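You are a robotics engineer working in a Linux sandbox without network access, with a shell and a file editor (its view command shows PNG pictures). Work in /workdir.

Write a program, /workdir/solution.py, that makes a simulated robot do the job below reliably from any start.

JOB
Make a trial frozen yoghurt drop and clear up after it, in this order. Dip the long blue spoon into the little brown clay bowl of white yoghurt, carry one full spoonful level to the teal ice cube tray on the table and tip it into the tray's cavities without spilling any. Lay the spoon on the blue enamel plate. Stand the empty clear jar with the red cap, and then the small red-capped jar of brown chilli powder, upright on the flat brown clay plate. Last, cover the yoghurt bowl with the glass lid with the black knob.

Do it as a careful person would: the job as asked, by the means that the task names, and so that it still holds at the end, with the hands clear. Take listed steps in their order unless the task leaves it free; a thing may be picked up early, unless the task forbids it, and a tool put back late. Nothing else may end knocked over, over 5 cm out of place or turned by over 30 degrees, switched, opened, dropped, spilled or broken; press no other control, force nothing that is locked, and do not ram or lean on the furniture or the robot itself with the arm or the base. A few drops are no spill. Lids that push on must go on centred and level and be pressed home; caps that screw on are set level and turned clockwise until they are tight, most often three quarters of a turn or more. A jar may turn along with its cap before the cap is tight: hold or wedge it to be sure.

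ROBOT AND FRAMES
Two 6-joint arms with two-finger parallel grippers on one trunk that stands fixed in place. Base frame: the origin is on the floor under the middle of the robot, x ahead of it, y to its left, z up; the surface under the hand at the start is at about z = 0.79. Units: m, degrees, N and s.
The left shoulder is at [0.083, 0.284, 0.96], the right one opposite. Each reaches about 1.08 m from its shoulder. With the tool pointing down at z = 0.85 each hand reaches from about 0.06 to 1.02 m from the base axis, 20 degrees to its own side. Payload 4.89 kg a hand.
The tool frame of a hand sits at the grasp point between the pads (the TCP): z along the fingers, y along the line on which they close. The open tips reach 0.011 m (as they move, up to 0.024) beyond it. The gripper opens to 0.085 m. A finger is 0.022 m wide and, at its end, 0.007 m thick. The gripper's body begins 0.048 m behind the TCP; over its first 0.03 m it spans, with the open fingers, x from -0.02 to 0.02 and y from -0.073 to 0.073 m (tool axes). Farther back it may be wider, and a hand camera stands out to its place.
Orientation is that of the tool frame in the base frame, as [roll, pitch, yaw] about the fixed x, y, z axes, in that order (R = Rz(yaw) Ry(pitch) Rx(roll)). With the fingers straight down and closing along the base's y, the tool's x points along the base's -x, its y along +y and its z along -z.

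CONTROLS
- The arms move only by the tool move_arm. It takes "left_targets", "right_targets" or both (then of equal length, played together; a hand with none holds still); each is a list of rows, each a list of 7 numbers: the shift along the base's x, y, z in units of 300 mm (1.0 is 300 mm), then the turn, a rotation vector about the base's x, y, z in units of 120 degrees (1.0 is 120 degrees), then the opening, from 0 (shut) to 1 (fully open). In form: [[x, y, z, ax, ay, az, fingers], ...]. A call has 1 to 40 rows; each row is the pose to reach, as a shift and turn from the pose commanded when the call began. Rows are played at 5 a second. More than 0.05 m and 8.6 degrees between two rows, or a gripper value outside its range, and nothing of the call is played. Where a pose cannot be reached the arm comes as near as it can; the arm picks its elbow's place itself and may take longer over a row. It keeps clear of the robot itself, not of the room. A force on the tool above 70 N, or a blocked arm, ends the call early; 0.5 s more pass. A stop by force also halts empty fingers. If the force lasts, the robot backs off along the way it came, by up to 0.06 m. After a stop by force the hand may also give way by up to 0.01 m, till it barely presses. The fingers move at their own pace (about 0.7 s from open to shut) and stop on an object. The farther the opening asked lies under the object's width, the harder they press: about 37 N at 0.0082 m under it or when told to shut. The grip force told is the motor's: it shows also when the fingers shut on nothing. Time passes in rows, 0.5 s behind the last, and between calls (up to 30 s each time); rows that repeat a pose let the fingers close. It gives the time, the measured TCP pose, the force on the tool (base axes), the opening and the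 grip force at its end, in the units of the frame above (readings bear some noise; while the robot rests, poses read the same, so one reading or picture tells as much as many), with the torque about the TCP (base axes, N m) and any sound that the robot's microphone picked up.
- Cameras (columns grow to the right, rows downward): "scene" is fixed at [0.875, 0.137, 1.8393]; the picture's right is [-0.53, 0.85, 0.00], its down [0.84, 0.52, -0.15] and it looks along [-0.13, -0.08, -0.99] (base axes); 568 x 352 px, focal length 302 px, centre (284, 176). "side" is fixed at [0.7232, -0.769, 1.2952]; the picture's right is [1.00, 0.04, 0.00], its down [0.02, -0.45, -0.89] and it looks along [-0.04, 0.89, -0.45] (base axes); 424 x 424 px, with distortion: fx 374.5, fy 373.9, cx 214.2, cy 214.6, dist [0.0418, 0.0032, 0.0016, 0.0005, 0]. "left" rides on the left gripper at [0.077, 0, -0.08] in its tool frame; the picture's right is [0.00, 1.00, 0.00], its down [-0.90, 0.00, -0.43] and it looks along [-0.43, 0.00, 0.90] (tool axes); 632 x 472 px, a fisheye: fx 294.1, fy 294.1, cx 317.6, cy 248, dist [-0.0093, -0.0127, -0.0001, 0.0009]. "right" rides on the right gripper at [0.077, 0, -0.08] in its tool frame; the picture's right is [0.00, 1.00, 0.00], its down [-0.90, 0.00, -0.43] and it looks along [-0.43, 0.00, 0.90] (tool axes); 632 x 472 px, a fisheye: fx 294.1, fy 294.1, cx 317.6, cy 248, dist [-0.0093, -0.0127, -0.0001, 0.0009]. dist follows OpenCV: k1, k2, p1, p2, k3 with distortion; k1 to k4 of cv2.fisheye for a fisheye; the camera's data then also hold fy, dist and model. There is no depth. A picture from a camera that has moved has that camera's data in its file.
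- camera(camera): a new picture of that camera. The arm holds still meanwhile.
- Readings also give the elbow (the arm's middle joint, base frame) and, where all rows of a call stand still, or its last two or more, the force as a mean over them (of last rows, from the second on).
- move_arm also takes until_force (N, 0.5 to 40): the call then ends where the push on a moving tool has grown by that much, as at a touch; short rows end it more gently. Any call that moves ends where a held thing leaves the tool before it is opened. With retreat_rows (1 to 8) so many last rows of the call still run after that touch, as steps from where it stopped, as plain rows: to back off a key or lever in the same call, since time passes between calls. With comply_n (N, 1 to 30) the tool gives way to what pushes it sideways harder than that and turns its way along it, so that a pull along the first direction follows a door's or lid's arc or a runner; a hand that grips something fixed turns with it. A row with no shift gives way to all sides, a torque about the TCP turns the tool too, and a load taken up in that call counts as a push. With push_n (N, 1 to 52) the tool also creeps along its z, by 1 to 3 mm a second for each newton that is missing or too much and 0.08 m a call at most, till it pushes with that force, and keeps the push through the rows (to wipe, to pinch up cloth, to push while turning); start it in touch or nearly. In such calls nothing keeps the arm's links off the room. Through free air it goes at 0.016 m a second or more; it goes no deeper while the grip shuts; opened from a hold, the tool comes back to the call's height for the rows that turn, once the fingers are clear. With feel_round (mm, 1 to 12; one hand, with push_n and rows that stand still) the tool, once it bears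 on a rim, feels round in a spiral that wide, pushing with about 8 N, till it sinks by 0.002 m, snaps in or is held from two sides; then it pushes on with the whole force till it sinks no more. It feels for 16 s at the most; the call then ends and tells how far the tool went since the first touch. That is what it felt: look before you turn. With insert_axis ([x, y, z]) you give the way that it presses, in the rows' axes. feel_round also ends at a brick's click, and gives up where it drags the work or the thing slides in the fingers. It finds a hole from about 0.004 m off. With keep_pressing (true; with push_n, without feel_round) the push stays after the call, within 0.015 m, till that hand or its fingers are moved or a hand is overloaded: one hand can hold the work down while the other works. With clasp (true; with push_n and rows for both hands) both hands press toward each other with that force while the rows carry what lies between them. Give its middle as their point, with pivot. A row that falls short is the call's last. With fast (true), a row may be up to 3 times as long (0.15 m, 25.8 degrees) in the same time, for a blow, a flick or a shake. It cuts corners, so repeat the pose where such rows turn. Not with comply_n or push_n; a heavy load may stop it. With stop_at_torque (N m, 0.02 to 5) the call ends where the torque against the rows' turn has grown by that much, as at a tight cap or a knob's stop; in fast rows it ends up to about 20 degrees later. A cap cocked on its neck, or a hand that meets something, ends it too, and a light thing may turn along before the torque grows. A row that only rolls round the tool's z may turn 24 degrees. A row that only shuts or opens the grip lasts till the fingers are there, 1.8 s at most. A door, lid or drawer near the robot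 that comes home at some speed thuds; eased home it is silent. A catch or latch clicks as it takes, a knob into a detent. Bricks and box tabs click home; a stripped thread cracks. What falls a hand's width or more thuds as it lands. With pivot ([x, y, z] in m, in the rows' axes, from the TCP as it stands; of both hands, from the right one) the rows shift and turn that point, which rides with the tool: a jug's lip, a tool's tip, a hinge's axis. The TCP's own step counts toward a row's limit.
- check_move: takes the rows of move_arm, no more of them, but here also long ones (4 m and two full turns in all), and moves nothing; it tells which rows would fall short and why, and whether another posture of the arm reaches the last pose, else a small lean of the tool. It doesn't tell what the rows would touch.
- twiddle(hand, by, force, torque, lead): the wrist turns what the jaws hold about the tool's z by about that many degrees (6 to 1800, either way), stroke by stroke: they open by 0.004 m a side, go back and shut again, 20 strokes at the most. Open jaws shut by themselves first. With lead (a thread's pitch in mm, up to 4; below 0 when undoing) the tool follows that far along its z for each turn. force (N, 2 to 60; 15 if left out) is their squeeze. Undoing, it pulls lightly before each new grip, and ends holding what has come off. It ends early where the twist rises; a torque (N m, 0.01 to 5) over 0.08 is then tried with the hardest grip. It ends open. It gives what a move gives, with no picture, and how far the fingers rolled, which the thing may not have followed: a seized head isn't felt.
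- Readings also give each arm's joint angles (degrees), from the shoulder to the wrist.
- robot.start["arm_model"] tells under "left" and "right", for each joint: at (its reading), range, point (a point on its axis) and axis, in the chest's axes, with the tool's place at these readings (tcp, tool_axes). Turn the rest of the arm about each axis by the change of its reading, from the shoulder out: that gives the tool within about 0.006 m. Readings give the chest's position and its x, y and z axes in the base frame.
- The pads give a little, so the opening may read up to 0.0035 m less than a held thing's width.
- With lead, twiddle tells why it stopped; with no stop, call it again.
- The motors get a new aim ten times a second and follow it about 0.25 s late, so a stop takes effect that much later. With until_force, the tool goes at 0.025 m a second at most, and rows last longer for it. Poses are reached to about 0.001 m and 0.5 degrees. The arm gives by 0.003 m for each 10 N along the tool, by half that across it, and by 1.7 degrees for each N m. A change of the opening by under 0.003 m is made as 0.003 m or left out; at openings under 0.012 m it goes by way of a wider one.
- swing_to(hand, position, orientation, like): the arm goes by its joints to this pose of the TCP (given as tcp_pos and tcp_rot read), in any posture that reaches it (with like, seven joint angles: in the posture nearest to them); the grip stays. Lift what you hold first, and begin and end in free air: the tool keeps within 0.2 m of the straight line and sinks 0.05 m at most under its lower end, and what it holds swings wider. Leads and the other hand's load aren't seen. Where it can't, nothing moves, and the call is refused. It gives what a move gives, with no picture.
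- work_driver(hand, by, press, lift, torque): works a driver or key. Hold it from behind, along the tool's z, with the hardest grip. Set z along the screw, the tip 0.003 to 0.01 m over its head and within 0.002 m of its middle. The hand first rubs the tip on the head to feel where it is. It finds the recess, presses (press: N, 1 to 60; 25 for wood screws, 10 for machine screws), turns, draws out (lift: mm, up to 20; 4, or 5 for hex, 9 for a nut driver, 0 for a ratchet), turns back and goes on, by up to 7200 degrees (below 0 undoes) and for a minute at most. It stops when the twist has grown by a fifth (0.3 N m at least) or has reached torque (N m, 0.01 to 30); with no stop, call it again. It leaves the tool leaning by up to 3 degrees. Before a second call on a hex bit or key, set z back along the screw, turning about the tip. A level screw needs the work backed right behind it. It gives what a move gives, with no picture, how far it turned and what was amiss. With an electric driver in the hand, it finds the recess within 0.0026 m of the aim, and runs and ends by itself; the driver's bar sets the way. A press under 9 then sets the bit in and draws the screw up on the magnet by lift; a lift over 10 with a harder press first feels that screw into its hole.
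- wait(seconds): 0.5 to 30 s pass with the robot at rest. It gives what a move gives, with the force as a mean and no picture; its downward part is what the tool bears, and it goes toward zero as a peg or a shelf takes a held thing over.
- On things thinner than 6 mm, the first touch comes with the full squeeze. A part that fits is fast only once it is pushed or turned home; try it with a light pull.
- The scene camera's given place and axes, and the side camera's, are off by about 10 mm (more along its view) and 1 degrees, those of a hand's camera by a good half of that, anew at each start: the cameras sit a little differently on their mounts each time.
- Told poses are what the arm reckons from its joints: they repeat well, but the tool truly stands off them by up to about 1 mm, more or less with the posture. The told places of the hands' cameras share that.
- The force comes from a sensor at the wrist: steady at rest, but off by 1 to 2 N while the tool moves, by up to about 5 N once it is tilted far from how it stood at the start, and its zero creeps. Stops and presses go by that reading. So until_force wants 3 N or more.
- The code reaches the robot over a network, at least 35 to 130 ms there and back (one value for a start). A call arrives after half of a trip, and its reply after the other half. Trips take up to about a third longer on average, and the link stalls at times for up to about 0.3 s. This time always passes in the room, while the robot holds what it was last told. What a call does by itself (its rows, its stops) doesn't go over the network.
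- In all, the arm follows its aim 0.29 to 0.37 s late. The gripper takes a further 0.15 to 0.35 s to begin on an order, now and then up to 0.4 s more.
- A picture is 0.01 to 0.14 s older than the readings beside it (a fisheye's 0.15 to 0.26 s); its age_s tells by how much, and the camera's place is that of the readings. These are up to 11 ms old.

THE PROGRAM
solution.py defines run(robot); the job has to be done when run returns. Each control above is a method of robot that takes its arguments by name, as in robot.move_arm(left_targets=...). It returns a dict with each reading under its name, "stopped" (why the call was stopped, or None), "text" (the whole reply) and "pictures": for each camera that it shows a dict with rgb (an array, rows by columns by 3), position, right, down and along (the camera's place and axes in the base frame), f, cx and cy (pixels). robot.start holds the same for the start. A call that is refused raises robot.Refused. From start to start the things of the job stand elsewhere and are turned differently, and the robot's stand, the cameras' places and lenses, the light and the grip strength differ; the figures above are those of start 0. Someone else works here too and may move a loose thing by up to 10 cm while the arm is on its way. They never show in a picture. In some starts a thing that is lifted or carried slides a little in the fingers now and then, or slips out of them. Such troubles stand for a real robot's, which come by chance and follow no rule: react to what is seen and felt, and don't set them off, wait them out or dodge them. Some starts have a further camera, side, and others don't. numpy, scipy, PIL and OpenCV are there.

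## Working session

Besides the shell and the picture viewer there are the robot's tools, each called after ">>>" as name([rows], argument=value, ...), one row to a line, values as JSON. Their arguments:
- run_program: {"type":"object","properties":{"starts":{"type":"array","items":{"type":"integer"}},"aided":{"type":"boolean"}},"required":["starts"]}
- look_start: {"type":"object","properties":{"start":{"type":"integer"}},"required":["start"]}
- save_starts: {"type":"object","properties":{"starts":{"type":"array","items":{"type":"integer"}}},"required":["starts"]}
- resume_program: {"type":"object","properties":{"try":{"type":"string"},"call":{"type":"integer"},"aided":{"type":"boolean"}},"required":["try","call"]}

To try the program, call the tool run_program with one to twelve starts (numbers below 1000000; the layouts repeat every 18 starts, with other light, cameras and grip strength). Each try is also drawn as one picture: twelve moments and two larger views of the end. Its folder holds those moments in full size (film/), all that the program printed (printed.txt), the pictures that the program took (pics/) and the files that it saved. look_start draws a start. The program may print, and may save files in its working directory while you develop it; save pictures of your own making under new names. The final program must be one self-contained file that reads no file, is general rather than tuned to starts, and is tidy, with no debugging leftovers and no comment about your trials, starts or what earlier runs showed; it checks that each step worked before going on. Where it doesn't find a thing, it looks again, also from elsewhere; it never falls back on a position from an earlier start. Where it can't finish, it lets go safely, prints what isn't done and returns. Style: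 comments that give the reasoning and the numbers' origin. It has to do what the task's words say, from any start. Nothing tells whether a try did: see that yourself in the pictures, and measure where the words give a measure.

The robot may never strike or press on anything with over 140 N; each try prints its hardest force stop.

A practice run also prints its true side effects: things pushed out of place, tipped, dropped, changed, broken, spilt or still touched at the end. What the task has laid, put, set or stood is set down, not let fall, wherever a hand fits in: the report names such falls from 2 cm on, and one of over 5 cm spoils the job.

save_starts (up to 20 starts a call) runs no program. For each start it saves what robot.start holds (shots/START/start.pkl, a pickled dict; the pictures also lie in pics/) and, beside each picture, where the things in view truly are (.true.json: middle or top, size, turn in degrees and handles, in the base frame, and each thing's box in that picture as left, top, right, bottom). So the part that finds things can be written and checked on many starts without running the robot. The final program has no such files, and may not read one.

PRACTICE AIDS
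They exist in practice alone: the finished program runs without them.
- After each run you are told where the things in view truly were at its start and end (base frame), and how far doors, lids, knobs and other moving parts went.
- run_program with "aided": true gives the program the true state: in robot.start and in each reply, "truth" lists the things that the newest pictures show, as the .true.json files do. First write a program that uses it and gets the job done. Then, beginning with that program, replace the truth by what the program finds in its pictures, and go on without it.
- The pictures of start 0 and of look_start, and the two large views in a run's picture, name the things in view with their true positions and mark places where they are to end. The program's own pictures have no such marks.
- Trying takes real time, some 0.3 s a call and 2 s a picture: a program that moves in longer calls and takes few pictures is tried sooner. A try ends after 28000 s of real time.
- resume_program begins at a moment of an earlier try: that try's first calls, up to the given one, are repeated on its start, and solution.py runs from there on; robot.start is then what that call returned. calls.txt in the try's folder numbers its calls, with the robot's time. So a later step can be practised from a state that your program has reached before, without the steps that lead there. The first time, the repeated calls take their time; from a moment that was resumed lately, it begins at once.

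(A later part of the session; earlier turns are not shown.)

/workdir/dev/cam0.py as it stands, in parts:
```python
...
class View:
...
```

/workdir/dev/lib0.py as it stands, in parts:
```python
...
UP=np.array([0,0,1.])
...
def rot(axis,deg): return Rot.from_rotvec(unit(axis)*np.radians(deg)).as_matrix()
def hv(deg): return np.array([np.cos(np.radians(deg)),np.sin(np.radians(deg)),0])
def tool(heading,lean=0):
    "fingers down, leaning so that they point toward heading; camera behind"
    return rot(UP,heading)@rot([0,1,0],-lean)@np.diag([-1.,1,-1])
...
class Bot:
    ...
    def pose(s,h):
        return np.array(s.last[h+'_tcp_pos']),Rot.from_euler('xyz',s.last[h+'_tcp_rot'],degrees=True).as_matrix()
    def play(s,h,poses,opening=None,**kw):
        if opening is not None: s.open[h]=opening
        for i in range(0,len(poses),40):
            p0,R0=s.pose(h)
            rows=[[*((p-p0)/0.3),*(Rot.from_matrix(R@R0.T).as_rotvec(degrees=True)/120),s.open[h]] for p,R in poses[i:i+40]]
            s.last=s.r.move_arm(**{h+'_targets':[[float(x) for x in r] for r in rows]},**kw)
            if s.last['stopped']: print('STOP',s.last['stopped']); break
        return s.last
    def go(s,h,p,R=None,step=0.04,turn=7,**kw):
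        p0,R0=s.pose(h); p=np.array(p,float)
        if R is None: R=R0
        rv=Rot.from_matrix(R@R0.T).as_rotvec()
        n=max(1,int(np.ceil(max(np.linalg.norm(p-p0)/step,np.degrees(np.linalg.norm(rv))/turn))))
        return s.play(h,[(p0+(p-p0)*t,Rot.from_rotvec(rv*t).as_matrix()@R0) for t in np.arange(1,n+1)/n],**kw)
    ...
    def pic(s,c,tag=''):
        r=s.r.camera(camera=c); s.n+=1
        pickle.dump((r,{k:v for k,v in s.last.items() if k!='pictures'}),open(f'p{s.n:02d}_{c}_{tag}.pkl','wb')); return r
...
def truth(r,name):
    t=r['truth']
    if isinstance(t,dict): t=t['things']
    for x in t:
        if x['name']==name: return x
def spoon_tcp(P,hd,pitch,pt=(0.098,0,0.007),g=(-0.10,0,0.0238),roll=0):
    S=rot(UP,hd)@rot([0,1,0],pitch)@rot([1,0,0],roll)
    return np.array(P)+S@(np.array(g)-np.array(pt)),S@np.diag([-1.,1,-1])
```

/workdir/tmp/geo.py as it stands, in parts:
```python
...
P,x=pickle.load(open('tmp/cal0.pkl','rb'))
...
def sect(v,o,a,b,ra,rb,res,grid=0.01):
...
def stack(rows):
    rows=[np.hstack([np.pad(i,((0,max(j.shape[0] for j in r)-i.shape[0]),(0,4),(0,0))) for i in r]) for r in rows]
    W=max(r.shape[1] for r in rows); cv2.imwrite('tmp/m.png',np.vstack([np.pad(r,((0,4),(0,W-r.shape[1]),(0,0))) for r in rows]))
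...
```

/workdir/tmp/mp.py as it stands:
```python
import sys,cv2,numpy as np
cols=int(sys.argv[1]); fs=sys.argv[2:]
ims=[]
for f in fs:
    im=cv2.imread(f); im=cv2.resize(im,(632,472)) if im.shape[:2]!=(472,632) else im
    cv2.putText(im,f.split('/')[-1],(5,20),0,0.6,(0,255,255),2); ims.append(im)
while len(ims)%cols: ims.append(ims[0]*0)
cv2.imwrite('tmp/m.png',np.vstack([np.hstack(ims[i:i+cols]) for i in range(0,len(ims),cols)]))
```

View /workdir/tmp/m.png

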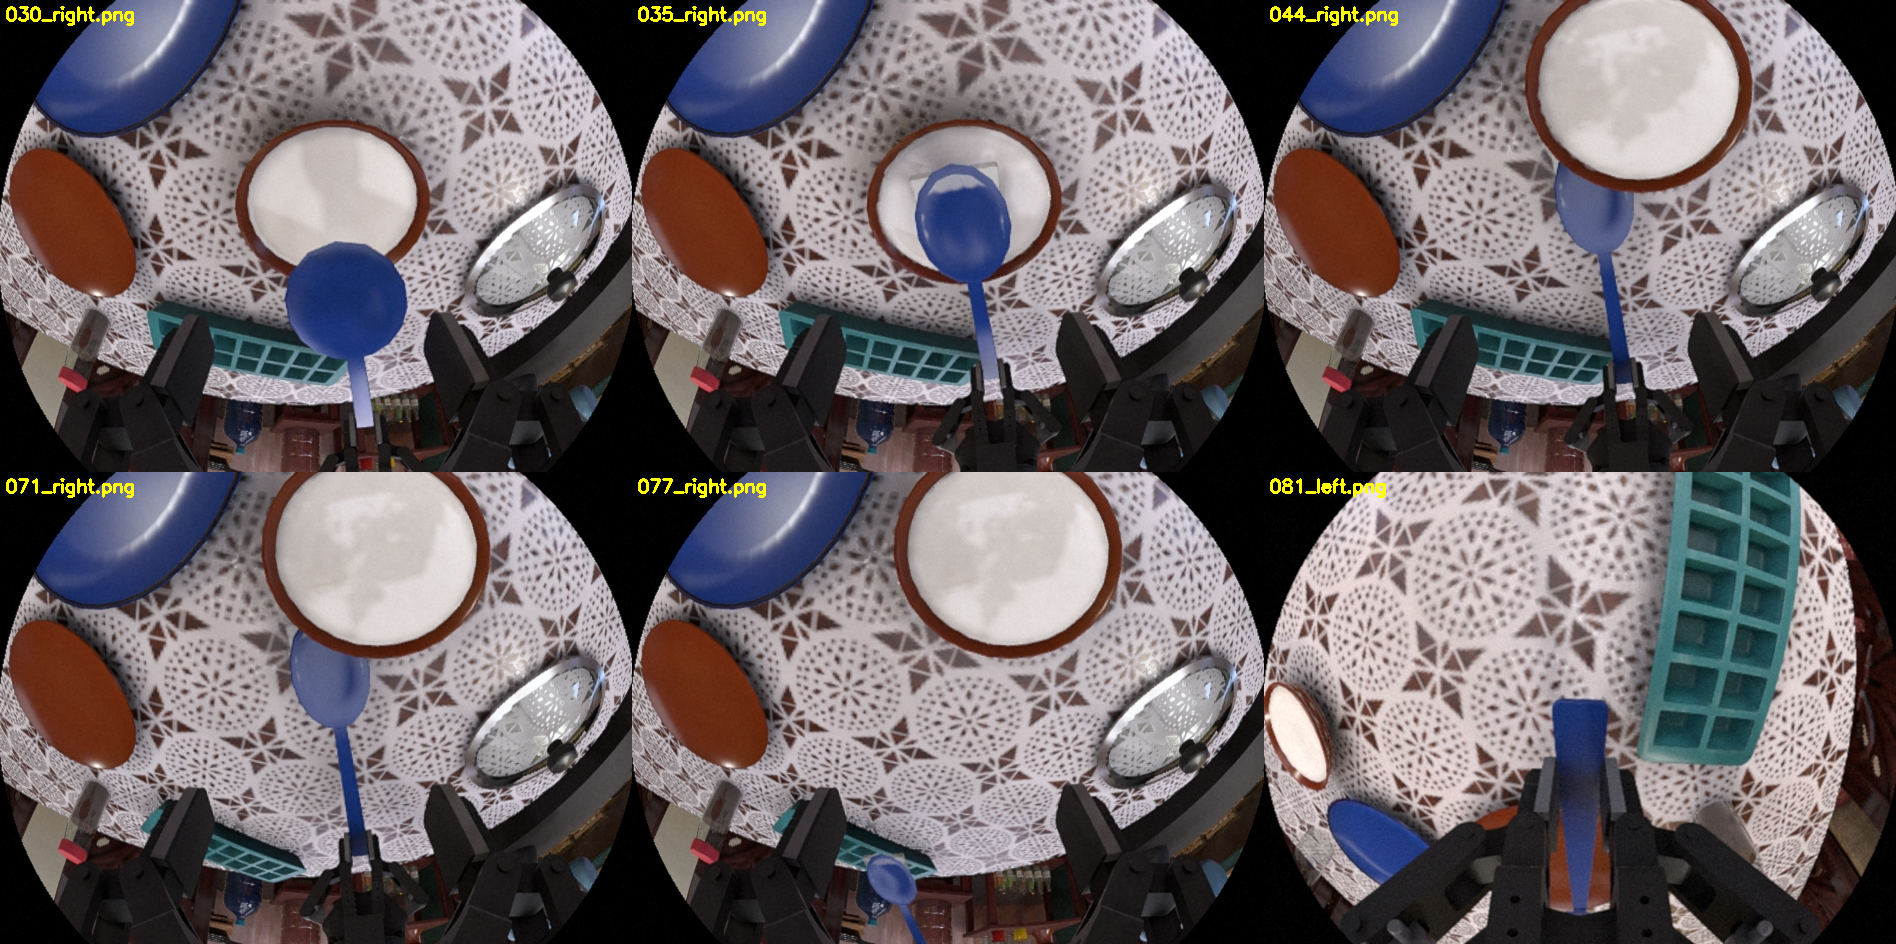

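```bash
cd /workdir; cat > dev/e8.py <<'E'
def run(robot):
    b=Bot(robot); h='left'; hd=-60; C=np.array([0.70,0.08,0]); TIP=(0.139,0,0.005)
    def P(u,z,a,roll=0): return spoon_tcp(C+u*hv(hd)+z*UP,hd,a,roll=roll)
    def path(keys):
        out=[]
        for (k0,_),(k1,n) in zip(keys,keys[1:]):
            out+=[P(*(np.array(k0)+(np.array(k1)-k0)*t)) for t in np.arange(1,n+1)/n]
        b.go(h,*P(*keys[0][0]),step=0.02,turn=4); b.play(h,out)
    def look(tag):
        r=b.pic('right',tag); s=truth(r,'enamel spoon'); print(tag,s and (s['tilt'],s['foot_top_z']),truth(r,'nut bowl')['centre'])
    out=(0.0,0.88,0,0)
    cav=np.array([0.72,0.32-0.0225,0.835])
    b.go('right',[0.62,0.0,0.95],tool(50,20))
    b.go('right',C-0.088*hv(60)+0.85*UP,tool(60,20)); robot.wait(seconds=2); look('a'); look('a')
    path([((0,0.85,18,0),0),((0.0,0.822,17,0),8),((0.0,0.822,17,0),3)]); look('in')
    robot.wait(seconds=5); look('in')
    path([((0.0,0.822,17,0),0),((0.004,0.829,9,0),1),((0.004,0.841,1,0),1),((0.004,0.85,0,0),1),(out,3)]); look('out')
    robot.wait(seconds=5); look('out')
    b.go(h,*spoon_tcp(cav+[0,0,0.015],hd,0,TIP),step=0.01); look('away')
    b.play(h,[spoon_tcp(cav,hd,a,TIP) for a in [0,0]+list(range(0,81,4))+[80]*10])
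    b.play(h,[spoon_tcp(cav+[0,0,0.05],hd,a,TIP) for a in range(80,19,-6)]); look('end')
E
cat dev/lib0.py dev/e8.py > solution.py
```

```text
(no output)
```

>>> resume_program(try="003_start0", call=21, aided=true)

```text
start 0: the program crashed; ended at 65 s after 19 calls; force stops 0; side effects: enamel spoon is still touched; picture: runs/010_start0/film.png
truly, at the start (base frame, m): enamel spoon middle [0.72, -0.139, 0.793], turned -90.0 degrees; nut bowl middle [0.7, 0.078, 0.811], turned -90.0 degrees; ice cube tray middle [0.72, 0.32, 0.806], turned 0.0 degrees; enamel plate middle [0.918, -0.037, 0.801], turned 89.0 degrees; small jar middle [0.88, -0.24, 0.854], turned -90.0 degrees; clay plate middle [0.97, 0.2, 0.801], turned -90.0 degrees; chilli powder jar middle [0.97, 0.39, 0.844], turned -90.0 degrees; slow cooker lid middle [0.424, 0.063, 0.821], turned -119.0 degrees; small jar cap middle [0.88, -0.24, 0.929], turned -90.0 degrees; chilli powder jar cap middle [0.97, 0.39, 0.909], turned -90.0 degrees
truly, at the end (base frame, m): enamel spoon middle [0.703, 0.326, 0.971], turned -59.0 degrees; nut bowl middle [0.7, 0.078, 0.811], turned -90.0 degrees; ice cube tray middle [0.72, 0.32, 0.806], turned 0.0 degrees; enamel plate middle [0.918, -0.037, 0.801], turned 89.0 degrees; small jar middle [0.88, -0.24, 0.854], turned -90.0 degrees; clay plate middle [0.97, 0.2, 0.801], turned -90.0 degrees; chilli powder jar middle [0.97, 0.39, 0.844], turned -90.0 degrees; slow cooker lid middle [0.424, 0.063, 0.821], turned -119.0 degrees; chilli powder jar cap middle [0.97, 0.39, 0.909], turned -90.0 degrees; small jar cap middle [0.88, -0.24, 0.929], turned -90.0 degrees
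a (0, [0.906, 0.913]) [0.7, 0.078, 0.811]
a (0, [0.906, 0.913]) [0.7, 0.078, 0.811]
in (17, [0.803, 0.891]) [0.7, 0.078, 0.811]
in (17, [0.803, 0.891]) [0.7, 0.078, 0.811]
out (0, [0.872, 0.88]) [0.7, 0.078, 0.811]
out (0, [0.872, 0.88]) [0.7, 0.078, 0.811]
away (0, [0.844, 0.852]) [0.7, 0.078, 0.811]
Traceback (most recent call last):
  File "solution.py", line 83, in run
    b.play(h,[spoon_tcp(cav+[0,0,0.05],hd,a,TIP) for a in range(80,19,-6)]); look('end')
    ~~~~~~^^^^^^^^^^^^^^^^^^^^^^^^^^^^^^^^^^^^^^^^^^^^^^^^^^^^^^^^^^^^^^^^^
  File "solution.py", line 39, in play
    s.last=s.r.move_arm(**{h+'_targets':[[float(x) for x in r] for r in rows]},**kw)
           ~~~~~~~~~~~~^^^^^^^^^^^^^^^^^^^^^^^^^^^^^^^^^^^^^^^^^^^^^^^^^^^^^^^^^^^^^
Refused: row 1 steps farther than a row can; nothing moved
```

```bash
cd /workdir; R=$(ls -d runs/* | tail -1); python3 tmp/mp.py 3 $(ls $R/pics/*.png | tail -7 | sed -n '1p;3p;5p')
```

```text
(no output)
```

View /workdir/tmp/m.png

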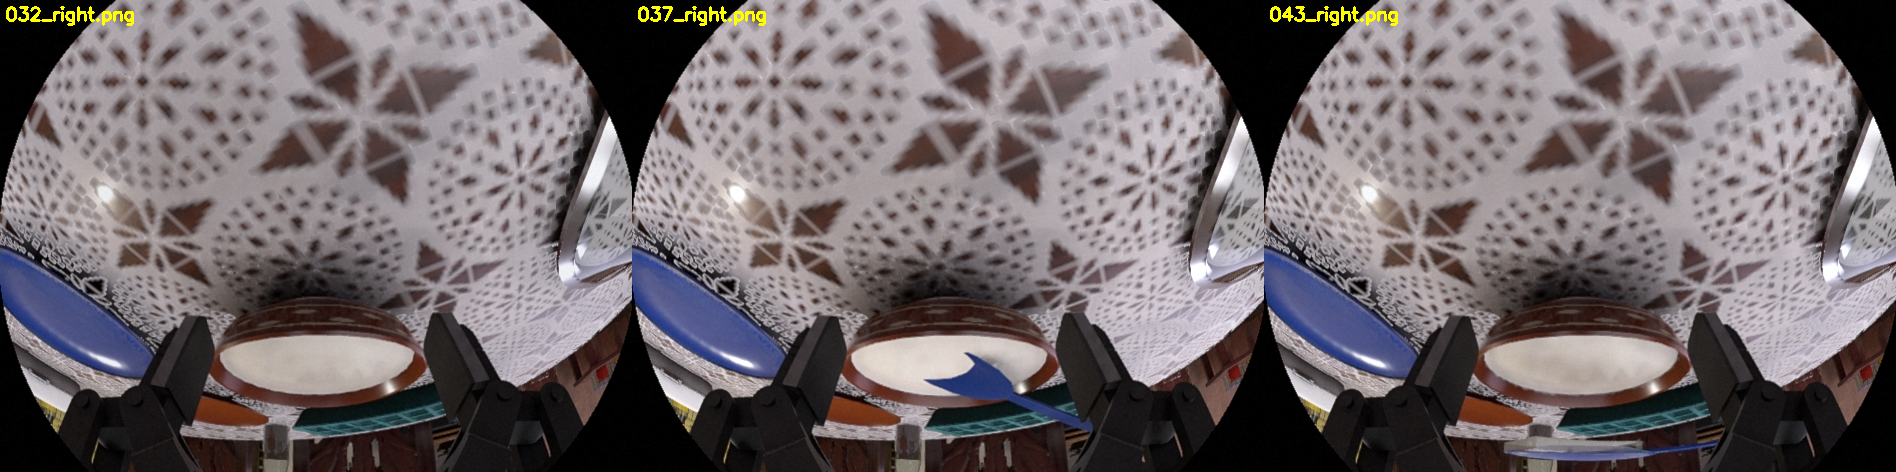

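```bash
cd /workdir; cat > tmp/lev.py <<'E'
import cv2,glob,numpy as np,sys,pickle
fs=sorted(glob.glob(sys.argv[1]+'/p*right*.pkl')); ims=[]
for f in fs:
    im=pickle.load(open(f,'rb'))[0]['pictures']['right']['rgb']
    g=im[...,2].astype(float)
    def edge(c,r0,r1,sg):
        col=cv2.GaussianBlur(g[:,c-1:c+2].mean(1),(1,5),0.8).ravel(); d=sg*np.diff(col[r0:r1]); k=np.clip(d.argmax(),3,len(d)-4); w=np.clip(d[k-3:k+4]-0.2*d[k],0,None); return r0+(w*np.arange(k-3,k+4)).sum()/w.sum()
    near=np.mean([edge(c,325,350,1) for c in range(280,325)]); far=np.mean([edge(c,382,401,-1) for c in range(280,325)])
    print(f,round(near,2),round(far,2),round(far-near,2))
    ims.append(cv2.resize(im[310:472,200:480,::-1][::-1,::-1],None,fx=3,fy=3,interpolation=cv2.INTER_CUBIC))
ims=[ims[int(i)] for i in sys.argv[2:]]
cv2.imwrite('tmp/m.png',np.vstack([np.hstack(ims[i:i+2]) for i in range(0,len(ims),2)]))
E
python3 tmp/lev.py runs/010_start0 0 3 4 5
```

```text
runs/010_start0/p01_right_a.pkl 334.69 393.03 58.34
runs/010_start0/p02_right_a.pkl 334.68 393.01 58.33
runs/010_start0/p03_right_in.pkl 334.88 394.29 59.42
runs/010_start0/p04_right_in.pkl 334.87 394.13 59.27
runs/010_start0/p05_right_out.pkl 334.96 393.33 58.37
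runs/010_start0/p06_right_out.pkl 334.89 393.24 58.35
runs/010_start0/p07_right_away.pkl 334.88 392.82 57.94
```

View /workdir/tmp/m.png

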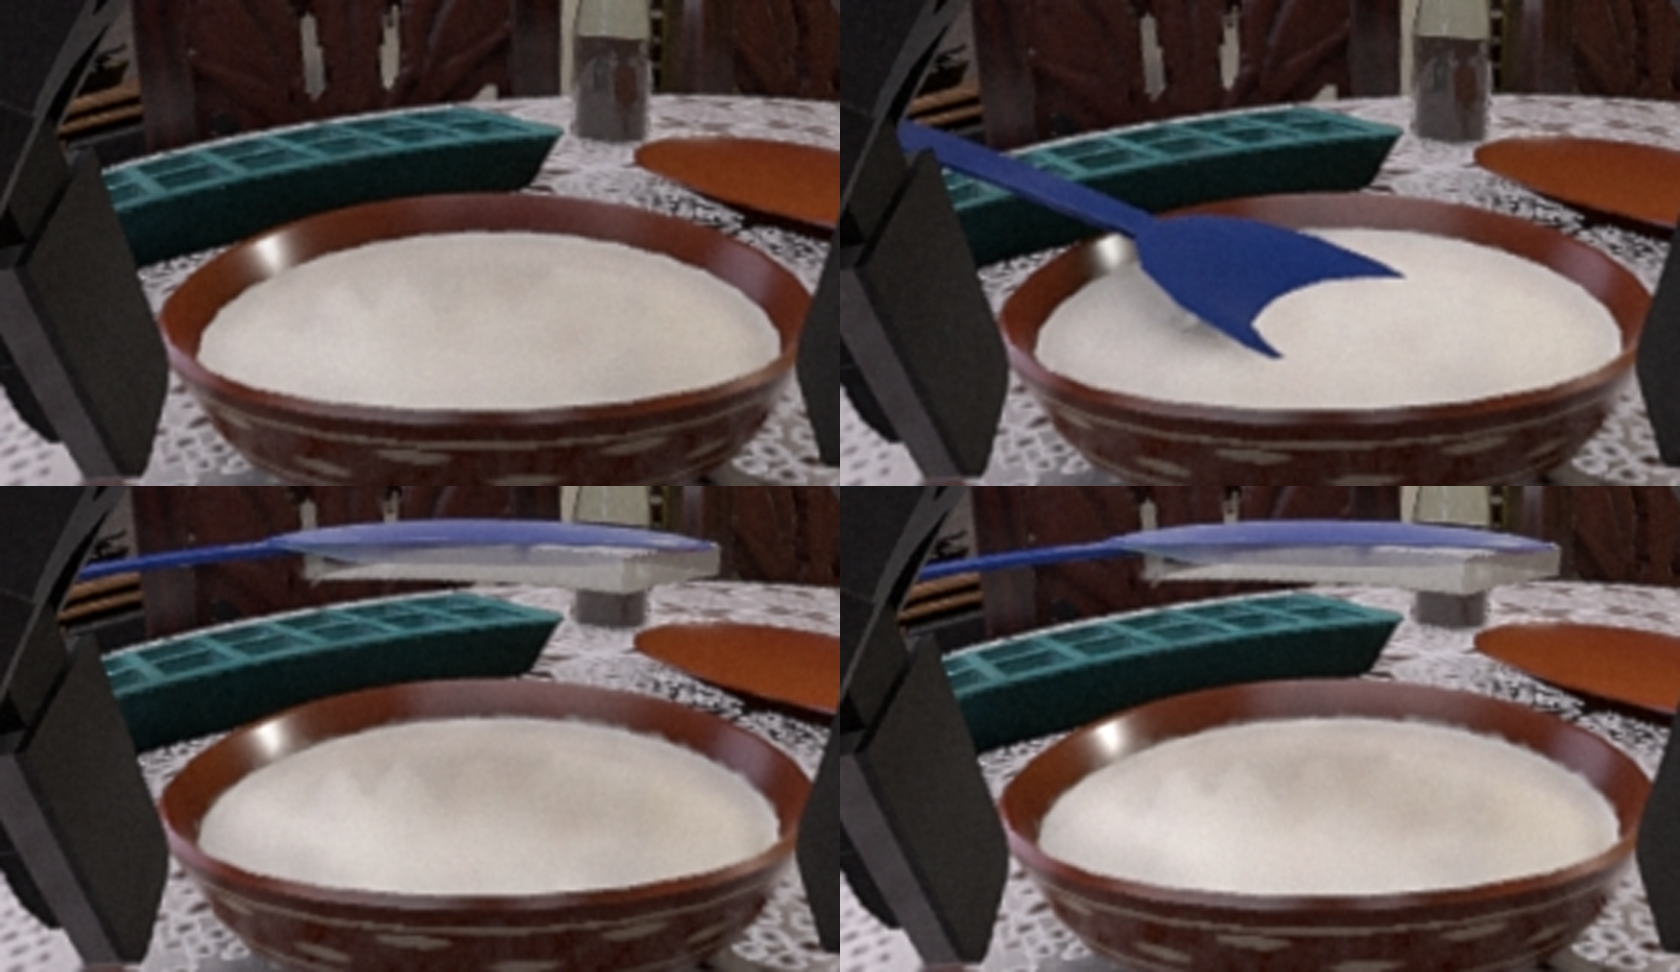

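```bash
cd /workdir; cat > dev/e9.py <<'E'
def run(robot):
    b=Bot(robot); h='left'; hd=-60; C=np.array([0.70,0.08,0]); TIP=(0.139,0,0.005)
    def P(u,z,a,roll=0): return spoon_tcp(C+u*hv(hd)+z*UP,hd,a,roll=roll)
    def path(keys):
        out=[]
        for (k0,_),(k1,n) in zip(keys,keys[1:]):
            out+=[P(*(np.array(k0)+(np.array(k1)-k0)*t)) for t in np.arange(1,n+1)/n]
        b.go(h,*P(*keys[0][0]),step=0.02,turn=4); b.play(h,out)
    def look(tag):
        r=b.pic('right',tag); s=truth(r,'enamel spoon'); print(tag,s and (s['tilt'],s['foot_top_z']),truth(r,'nut bowl')['centre'])
    out=(0.0,0.86,0,0)
    cav=np.array([0.72,0.32-0.0225,0.835])
    b.go('right',[0.62,0.0,0.95],tool(50,20))
    b.go('right',C-0.088*hv(60)+0.85*UP,tool(60,20)); 
    b.go(h,*spoon_tcp(cav+[0,0,0.015],hd,0,TIP),step=0.02); look('away')
    for i in range(5):
        path([((0,0.88,10,0),0),((0,0.85,18,0),3),((0.0,0.821,17,0),8),((0.0,0.821,17,0),20)])
        path([((0.0,0.821,17,0),0),((0.004,0.828,9,0),1),((0.004,0.840,1,0),1),((0.004,0.85,0,0),1),(out,3)])
        b.go(h,*spoon_tcp(cav+[0,0,0.015],hd,0,TIP),step=0.01); look('away')
        b.play(h,[spoon_tcp(cav,hd,a,TIP) for a in [0,0]+list(range(0,81,4))+[80]*15])
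        b.play(h,[spoon_tcp(cav+[0,0,0.03],hd,a,TIP) for a in range(80,1,-6)])
    b.go('right',[0.6,-0.1,1.0],tool(30,0))
    b.go(h,[0.79,0.30,0.92],tool(-20,0)); b.pic(h)
E
cat dev/lib0.py dev/e9.py > solution.py
```

```text
(no output)
```

>>> resume_program(try="003_start0", call=21, aided=true)

```text
start 0: the program ran to its end; ended at 175 s after 47 calls; force stops 0; side effects: nut bowl was pushed out of place; ice tray was pushed out of place; enamel spoon is still touched; picture: runs/011_start0/film.png
truly, at the start (base frame, m): enamel spoon middle [0.72, -0.139, 0.793], turned -90.0 degrees; nut bowl middle [0.7, 0.078, 0.811], turned -90.0 degrees; ice cube tray middle [0.72, 0.32, 0.806], turned 0.0 degrees; enamel plate middle [0.918, -0.037, 0.801], turned 89.0 degrees; small jar middle [0.88, -0.24, 0.854], turned -90.0 degrees; clay plate middle [0.97, 0.2, 0.801], turned -90.0 degrees; chilli powder jar middle [0.97, 0.39, 0.844], turned -90.0 degrees; slow cooker lid middle [0.424, 0.063, 0.821], turned -119.0 degrees; small jar cap middle [0.88, -0.24, 0.929], turned -90.0 degrees; chilli powder jar cap middle [0.97, 0.39, 0.909], turned -90.0 degrees
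truly, at the end (base frame, m): enamel spoon middle [0.883, 0.266, 0.912], turned -20.0 degrees; nut bowl middle [0.711, -0.012, 0.811], turned -77.0 degrees; ice cube tray middle [0.739, 0.425, 0.806], turned -22.0 degrees; enamel plate middle [0.918, -0.037, 0.801], turned 89.0 degrees; small jar middle [0.88, -0.24, 0.854], turned -90.0 degrees; clay plate middle [0.97, 0.2, 0.801], turned -90.0 degrees; chilli powder jar middle [0.97, 0.39, 0.844], turned -90.0 degrees; slow cooker lid middle [0.424, 0.063, 0.821], turned -119.0 degrees; chilli powder jar cap middle [0.97, 0.39, 0.909], turned -90.0 degrees; small jar cap middle [0.88, -0.24, 0.929], turned -90.0 degrees
away (0, [0.843, 0.852]) [0.7, 0.078, 0.811]
away (0, [0.845, 0.854]) [0.7, 0.078, 0.811]
away (10, [0.805, 0.859]) [0.711, -0.012, 0.811]
away (7, [0.84, 0.881]) [0.711, -0.012, 0.811]
away (7, [0.84, 0.881]) [0.711, -0.012, 0.811]
away (7, [0.84, 0.882]) [0.711, -0.012, 0.811]
```

```bash
cd /workdir; R=$(ls -d runs/* | tail -1); python3 tmp/lev.py $R 0 1 3 5; cp tmp/m.png tmp/m1.png; cp $(ls $R/pics/*left.png | tail -1) tmp/m.png
```

```text
runs/011_start0/p01_right_away.pkl 334.8 392.95 58.14
runs/011_start0/p02_right_away.pkl 334.82 392.88 58.07
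runs/011_start0/p03_right_away.pkl 332.52 388.19 55.66
runs/011_start0/p04_right_away.pkl 332.3 388.37 56.07
runs/011_start0/p05_right_away.pkl 330.9 388.36 57.46
runs/011_start0/p06_right_away.pkl 331.33 388.43 57.11
```

View /workdir/tmp/m.png

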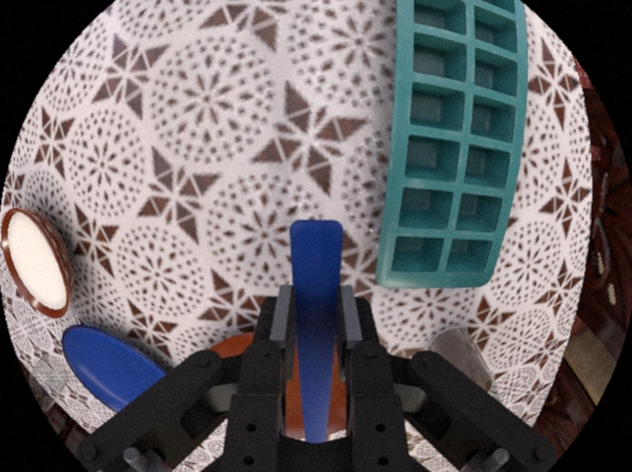

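```bash
cd /workdir; cat > dev/e9.py <<'E'
def run(robot):
    b=Bot(robot); h='left'; hd=-60; C=np.array([0.70,0.08,0]); TIP=(0.139,0,0.005)
    off=[0.0,-0.10]
    def T(Pt,hd,a,pt=(0.098,0,0.007),roll=0):
        S=rot(UP,hd)@rot([0,1,0],a)@rot([1,0,0],roll); R=S@rot([0,1,0],-off[0])@np.diag([-1.,1,-1])
        return np.array(Pt)+S@(np.array([off[1],0,0.0035])-pt)-0.0203*R[:,2],R
    def P(u,z,a,roll=0): return T(C+u*hv(hd)+z*UP,hd,a,roll=roll)
    def path(keys):
        out=[]
        for (k0,_),(k1,n) in zip(keys,keys[1:]):
            out+=[P(*(np.array(k0)+(np.array(k1)-k0)*t)) for t in np.arange(1,n+1)/n]
        b.go(h,*P(*keys[0][0]),step=0.02,turn=4); b.play(h,out)
    def look(tag,cam='scene'):
        r=b.pic(cam,tag); s=truth(r,'enamel spoon')
        if s:
            p,R=b.pose(h); v=R.T@(np.array(s['centre'])-p)-[0,0,0.0203]
            off[0]=np.degrees(np.arctan2(v[2],-v[0])); off[1]=-np.hypot(v[0],v[2])
        print(tag,b.last['time'],s and (s['tilt'],s['foot_top_z']),np.round(off,4),truth(r,'nut bowl')['centre'],b.last['left_gripper_width'])
    out=(0.0,0.86,0,0)
    cav=np.array([0.72,0.32-0.0225,0.835])
    b.go('right',[0.62,0.0,0.95],tool(50,20))
    b.go('right',C-0.088*hv(60)+0.85*UP,tool(60,20)); 
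    b.go(h,*T(cav+[0,0,0.015],hd,0,TIP),step=0.02); look('away','right')
    for i in range(5):
        b.go(h,*T(cav+[0,0,0.09],hd,5,TIP),step=0.02); b.go(h,*P(0,0.92,10,0),step=0.02); look('over')
        path([((0,0.88,10,0),0),((0,0.85,18,0),3),((0.0,0.821,17,0),8),((0.0,0.821,17,0),20)])
        path([((0.0,0.821,17,0),0),((0.004,0.828,9,0),1),((0.004,0.840,1,0),1),((0.004,0.85,0,0),1),(out,3)])
        b.go(h,*T(cav+[0,0,0.025],hd,0,TIP),step=0.01); look('away','right')
        b.play(h,[T(cav,hd,a,TIP) for a in [0,0]+list(range(0,81,4))+[80]*15]); look('poured')
        b.play(h,[T(cav+[0,0,0.03],hd,a,TIP) for a in range(80,1,-6)]); look('back')
    b.go('right',[0.6,-0.1,1.0],tool(30,0))
    b.go(h,[0.79,0.30,0.92],tool(-20,0)); b.pic(h)
E
cat dev/lib0.py dev/e9.py > solution.py; grep -i "sound\|slid" runs/011_start0/printed.txt | head
```

```text
(no output)
```

>>> resume_program(try="003_start0", call=21, aided=true)

```text
start 0: the program ran to its end; ended at 194 s after 72 calls; force stops 0; side effects: enamel spoon is still touched; picture: runs/012_start0/film.png
truly, at the start (base frame, m): enamel spoon middle [0.72, -0.139, 0.793], turned -90.0 degrees; nut bowl middle [0.7, 0.078, 0.811], turned -90.0 degrees; ice cube tray middle [0.72, 0.32, 0.806], turned 0.0 degrees; enamel plate middle [0.918, -0.037, 0.801], turned 89.0 degrees; small jar middle [0.88, -0.24, 0.854], turned -90.0 degrees; clay plate middle [0.97, 0.2, 0.801], turned -90.0 degrees; chilli powder jar middle [0.97, 0.39, 0.844], turned -90.0 degrees; slow cooker lid middle [0.424, 0.063, 0.821], turned -119.0 degrees; small jar cap middle [0.88, -0.24, 0.929], turned -90.0 degrees; chilli powder jar cap middle [0.97, 0.39, 0.909], turned -90.0 degrees
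truly, at the end (base frame, m): enamel spoon middle [0.884, 0.266, 0.903], turned -20.0 degrees; nut bowl middle [0.7, 0.078, 0.811], turned -90.0 degrees; ice cube tray middle [0.72, 0.32, 0.806], turned 0.0 degrees; enamel plate middle [0.918, -0.037, 0.801], turned 89.0 degrees; small jar middle [0.88, -0.24, 0.854], turned -90.0 degrees; clay plate middle [0.97, 0.2, 0.801], turned -90.0 degrees; chilli powder jar middle [0.97, 0.39, 0.844], turned -90.0 degrees; slow cooker lid middle [0.424, 0.063, 0.821], turned -119.0 degrees; chilli powder jar cap middle [0.97, 0.39, 0.909], turned -90.0 degrees; small jar cap middle [0.88, -0.24, 0.929], turned -90.0 degrees
away 34.9 (0, [0.843, 0.852]) [-0.1265 -0.0992] [0.7, 0.078, 0.811] 0.0182
over 40.2 (10, [0.906, 0.962]) [-0.1292 -0.1   ] [0.7, 0.078, 0.811] 0.0182
away 57.7 (0, [0.855, 0.862]) [ 0.1589 -0.0992] [0.7, 0.078, 0.811] 0.0182
poured 63.3 (77, [0.834, 1.106]) [ 0.8138 -0.0995] [0.7, 0.078, 0.811] 0.0182
back 64.4 (77, [0.837, 1.109]) [ 0.4435 -0.0989] [0.7, 0.078, 0.811] 0.0182
over 71.2 (9, [0.909, 0.96]) [-0.3431 -0.0997] [0.7, 0.078, 0.811] 0.0182
away 88.7 (0, [0.855, 0.862]) [-0.2848 -0.0997] [0.7, 0.078, 0.811] 0.0182
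poured 94.3 (77, [0.835, 1.107]) [ 0.0315 -0.0986] [0.7, 0.078, 0.811] 0.0182
back 95.4 (77, [0.837, 1.108]) [ 0.2211 -0.0986] [0.7, 0.078, 0.811] 0.0182
over 102.3 (9, [0.909, 0.96]) [-0.7905 -0.0998] [0.7, 0.078, 0.811] 0.0182
away 119.6 (0, [0.855, 0.862]) [-0.9859 -0.0995] [0.7, 0.078, 0.811] 0.0182
poured 125.1 (77, [0.835, 1.107]) [-0.2892 -0.0988] [0.7, 0.078, 0.811] 0.0182
back 126.2 (77, [0.837, 1.108]) [-0.2355 -0.0994] [0.7, 0.078, 0.811] 0.0182
over 133.0 (9, [0.909, 0.961]) [-0.9333 -0.0999] [0.7, 0.078, 0.811] 0.0182
away 150.5 (0, [0.855, 0.863]) [-1.0976 -0.0996] [0.7, 0.078, 0.811] 0.0182
poured 156.0 (77, [0.835, 1.106]) [-0.6045 -0.0996] [0.7, 0.078, 0.811] 0.0182
back 157.2 (77, [0.837, 1.109]) [-0.2478 -0.0989] [0.7, 0.078, 0.811] 0.0182
over 163.9 (9, [0.91, 0.96]) [-0.875  -0.0992] [0.7, 0.078, 0.811] 0.0182
away 181.2 (0, [0.855, 0.863]) [-1.0124 -0.0992] [0.7, 0.078, 0.811] 0.0182
poured 186.7 (77, [0.834, 1.105]) [-0.6843 -0.0987] [0.7, 0.078, 0.811] 0.0182
back 187.8 (77, [0.836, 1.108]) [-0.7627 -0.0987] [0.7, 0.078, 0.811] 0.0182
```

```bash
cd /workdir; R=$(ls -d runs/* | tail -1); python3 tmp/lev.py $R 0 1 3 5; cp tmp/m.png tmp/m1.png; cp $(ls $R/pics/*left.png | tail -1) tmp/m.png
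```

```text
runs/012_start0/p01_right_away.pkl 334.8 392.95 58.14
runs/012_start0/p03_right_away.pkl 334.8 392.98 58.18
runs/012_start0/p07_right_away.pkl 334.13 392.51 58.38
runs/012_start0/p11_right_away.pkl 334.06 394.13 60.07
runs/012_start0/p15_right_away.pkl 334.04 391.69 57.66
runs/012_start0/p19_right_away.pkl 334.06 391.67 57.61
```

View /workdir/tmp/m.png

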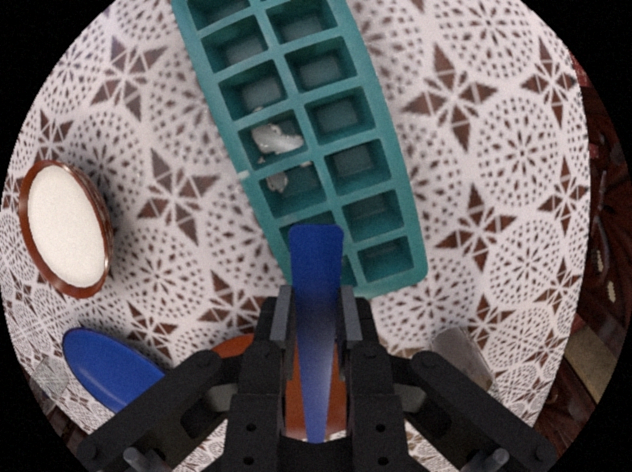

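```bash
cd /workdir; cat > tmp/g4.py <<'E'
__name__='x'
exec(open('tmp/geo.py').read())
import sys
ims=[]
for f in sys.argv[1:]:
    r,l=pickle.load(open(f,'rb')); h=list(r['pictures'])[0]; v=View(r['pictures'][h],x[:6] if h=='left' else x[6:12])
    ims.append(sect(v,[0.72,0.32,0.822],[1,0,0],[0,1,0],(-0.07,0.08),(-0.08,0.03),0.0002))
stack([ims])
E
python3 tmp/g4.py runs/012_start0/p22*; python3 -c "
import pickle
for f in ('p04_scene_poured','p05_scene_back'):
    r,l=pickle.load(open('runs/012_start0/'+f+'.pkl','rb')); print(l['text'][-420:], l['left_joint angles'])"
```

```text
t: [179.9, 20.0, -119.9]
right_force: [0.3, 0.8, 0.6]
right_torque: [-0.09, 0.07, -0.01]
right_gripper_width: 0.0851
right_finger_force: 0.0
right_joint angles: [20.6, 35.8, 0.0, 94.6, 146.1, 77.4, -37.8]
right_elbow: [0.29, -0.326, 1.3049]
left joints allow a turn about the tool's z of: [40.0, -40.0]
chest position: [-0.0, -0.0001, 0.9599]
chest axes: [[1.0, -0.0001, 0.0], [0.0001, 1.0, 0.0001], [0.0, -0.0001, 1.0]] [11.9, 69.3, 0.0, 4.5, 2.3, 136.5, -13.8]
8501]
right_tcp_rot: [179.9, 20.0, -119.9]
right_force: [0.2, 1.2, 0.4]
right_torque: [-0.15, 0.05, -0.01]
right_gripper_width: 0.0851
right_finger_force: 0.0
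right_joint angles: [20.6, 35.8, 0.0, 94.6, 146.1, 77.4, -37.8]
right_elbow: [0.29, -0.326, 1.3049]
left joints allow a turn about the tool's z of: [40.0, -40.0]
chest position: [-0.0, 0.0, 0.9599]
chest axes: [[1.0, 0.0, 0.0], [0.0, 1.0, 0.0], [0.0, 0.0, 1.0]] [12.0, 69.2, 0.0, 4.3, 2.1, 136.4, -13.8]
```

View /workdir/tmp/m.png

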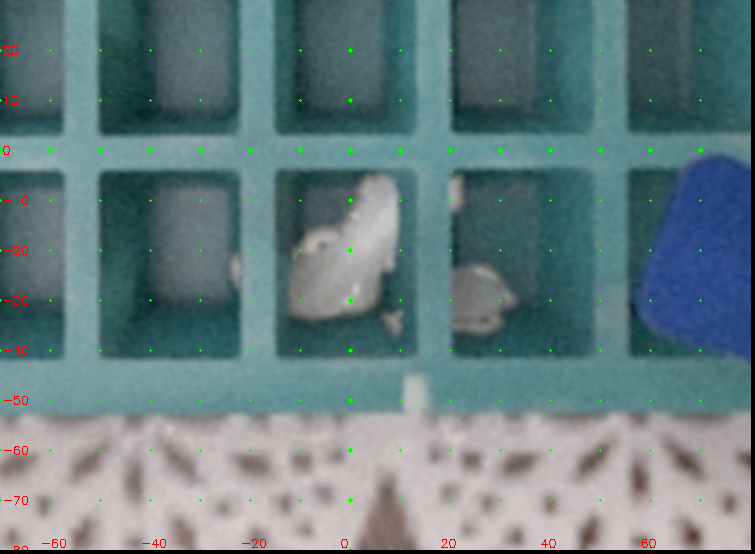

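View /workdir/tmp/m1.png

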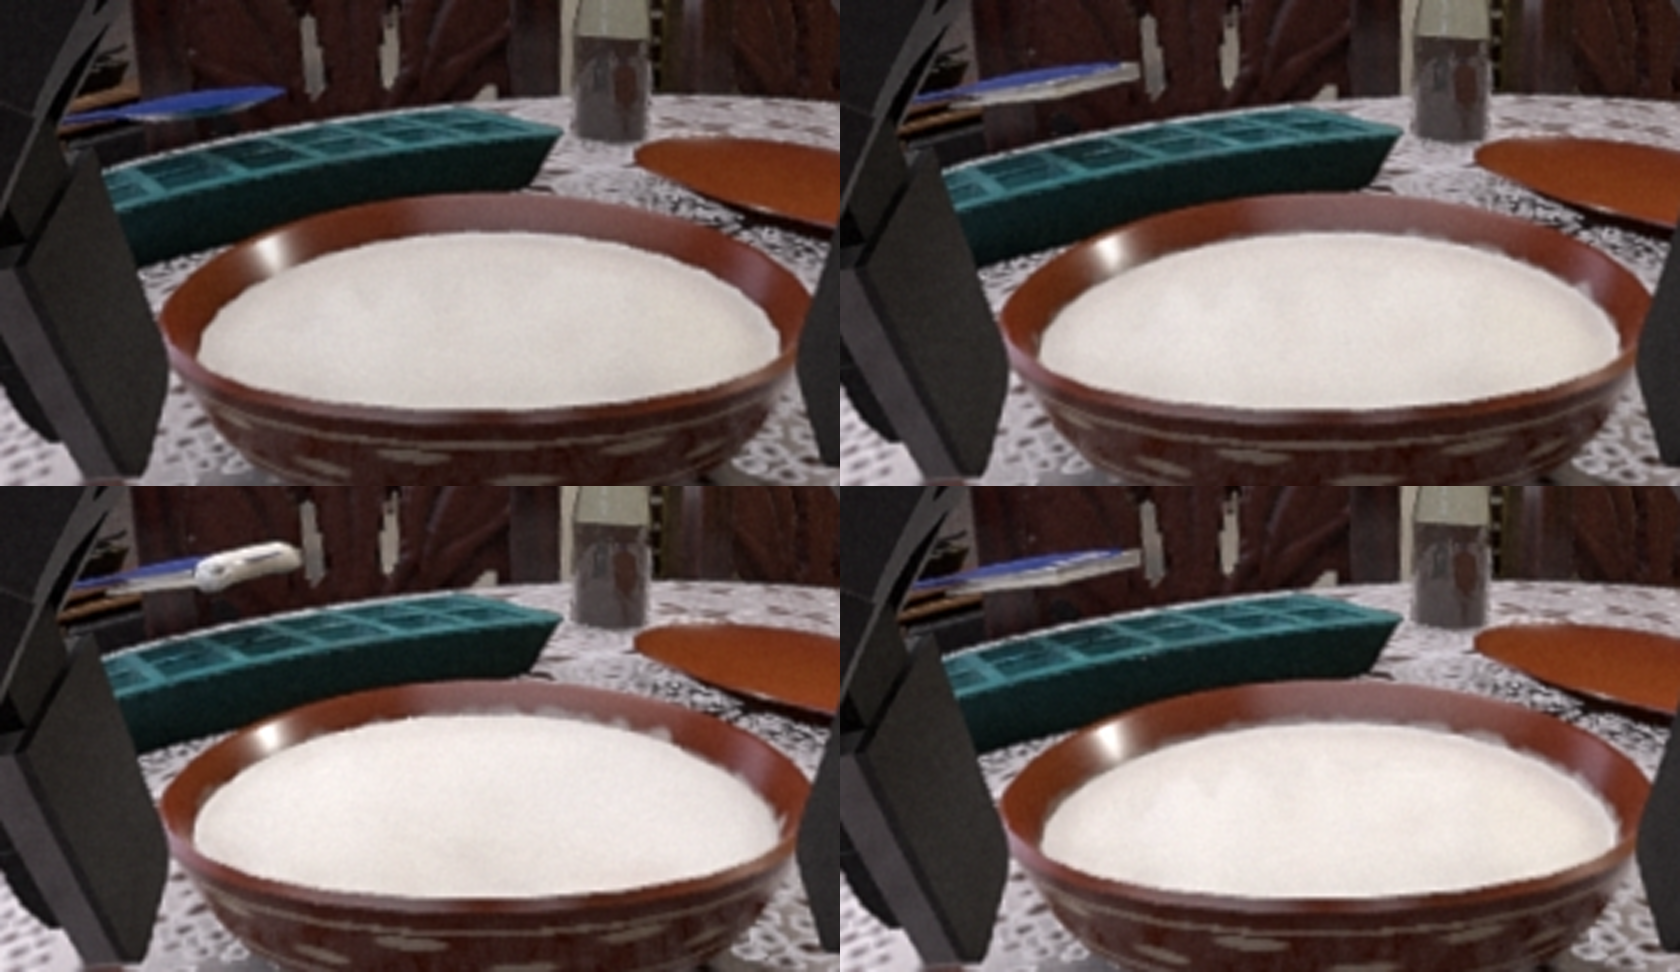

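```bash
cd /workdir; python3 - <<'E'
import cv2,glob,pickle,numpy as np
fs=sorted(glob.glob('runs/012_start0/p*right*.pkl')); ims=[]
for f in fs:
    im=pickle.load(open(f,'rb'))[0]['pictures']['right']['rgb']
    ims.append(cv2.resize(im[370:472,310:470,::-1][::-1,::-1],None,fx=4,fy=4,interpolation=cv2.INTER_CUBIC))
cv2.imwrite('tmp/m.png',np.vstack([np.hstack(ims[i:i+3]) for i in range(0,len(ims),3)]))
E
sed -n 20,66p runs/012_start0/calls.txt | tr '\n' ';'; ls runs/012_start0/film
```

```text
20 28.6 s move_arm;21 28.6 s camera;22 29.9 s move_arm;23 31.3 s move_arm;24 34.9 s move_arm;25 35.0 s camera;26 36.8 s move_arm;27 40.2 s move_arm;28 40.3 s camera;29 41.7 s move_arm;30 48.7 s move_arm;31 49.7 s move_arm;32 51.7 s move_arm;33 57.7 s move_arm;34 57.8 s camera;35 63.3 s move_arm;36 63.4 s camera;37 64.4 s move_arm;38 64.5 s camera;39 67.8 s move_arm;40 71.2 s move_arm;41 71.3 s camera;42 72.5 s move_arm;43 79.5 s move_arm;44 80.5 s move_arm;45 82.7 s move_arm;46 88.7 s move_arm;47 88.8 s camera;48 94.3 s move_arm;49 94.4 s camera;50 95.4 s move_arm;51 95.5 s camera;52 98.9 s move_arm;53 102.3 s move_arm;54 102.4 s camera;55 103.6 s move_arm;56 110.6 s move_arm;57 111.6 s move_arm;58 113.6 s move_arm;59 119.6 s move_arm;60 119.7 s camera;61 125.1 s move_arm;62 125.2 s camera;63 126.2 s move_arm;64 126.3 s camera;65 129.6 s move_arm;66 133.0 s move_arm;00_29s.png
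01_40s.png
02_63s.png
03_71s.png
04_89s.png
05_96s.png
06_111s.png
07_126s.png
08_142s.png
09_157s.png
10_187s.png
11_194s.png
```

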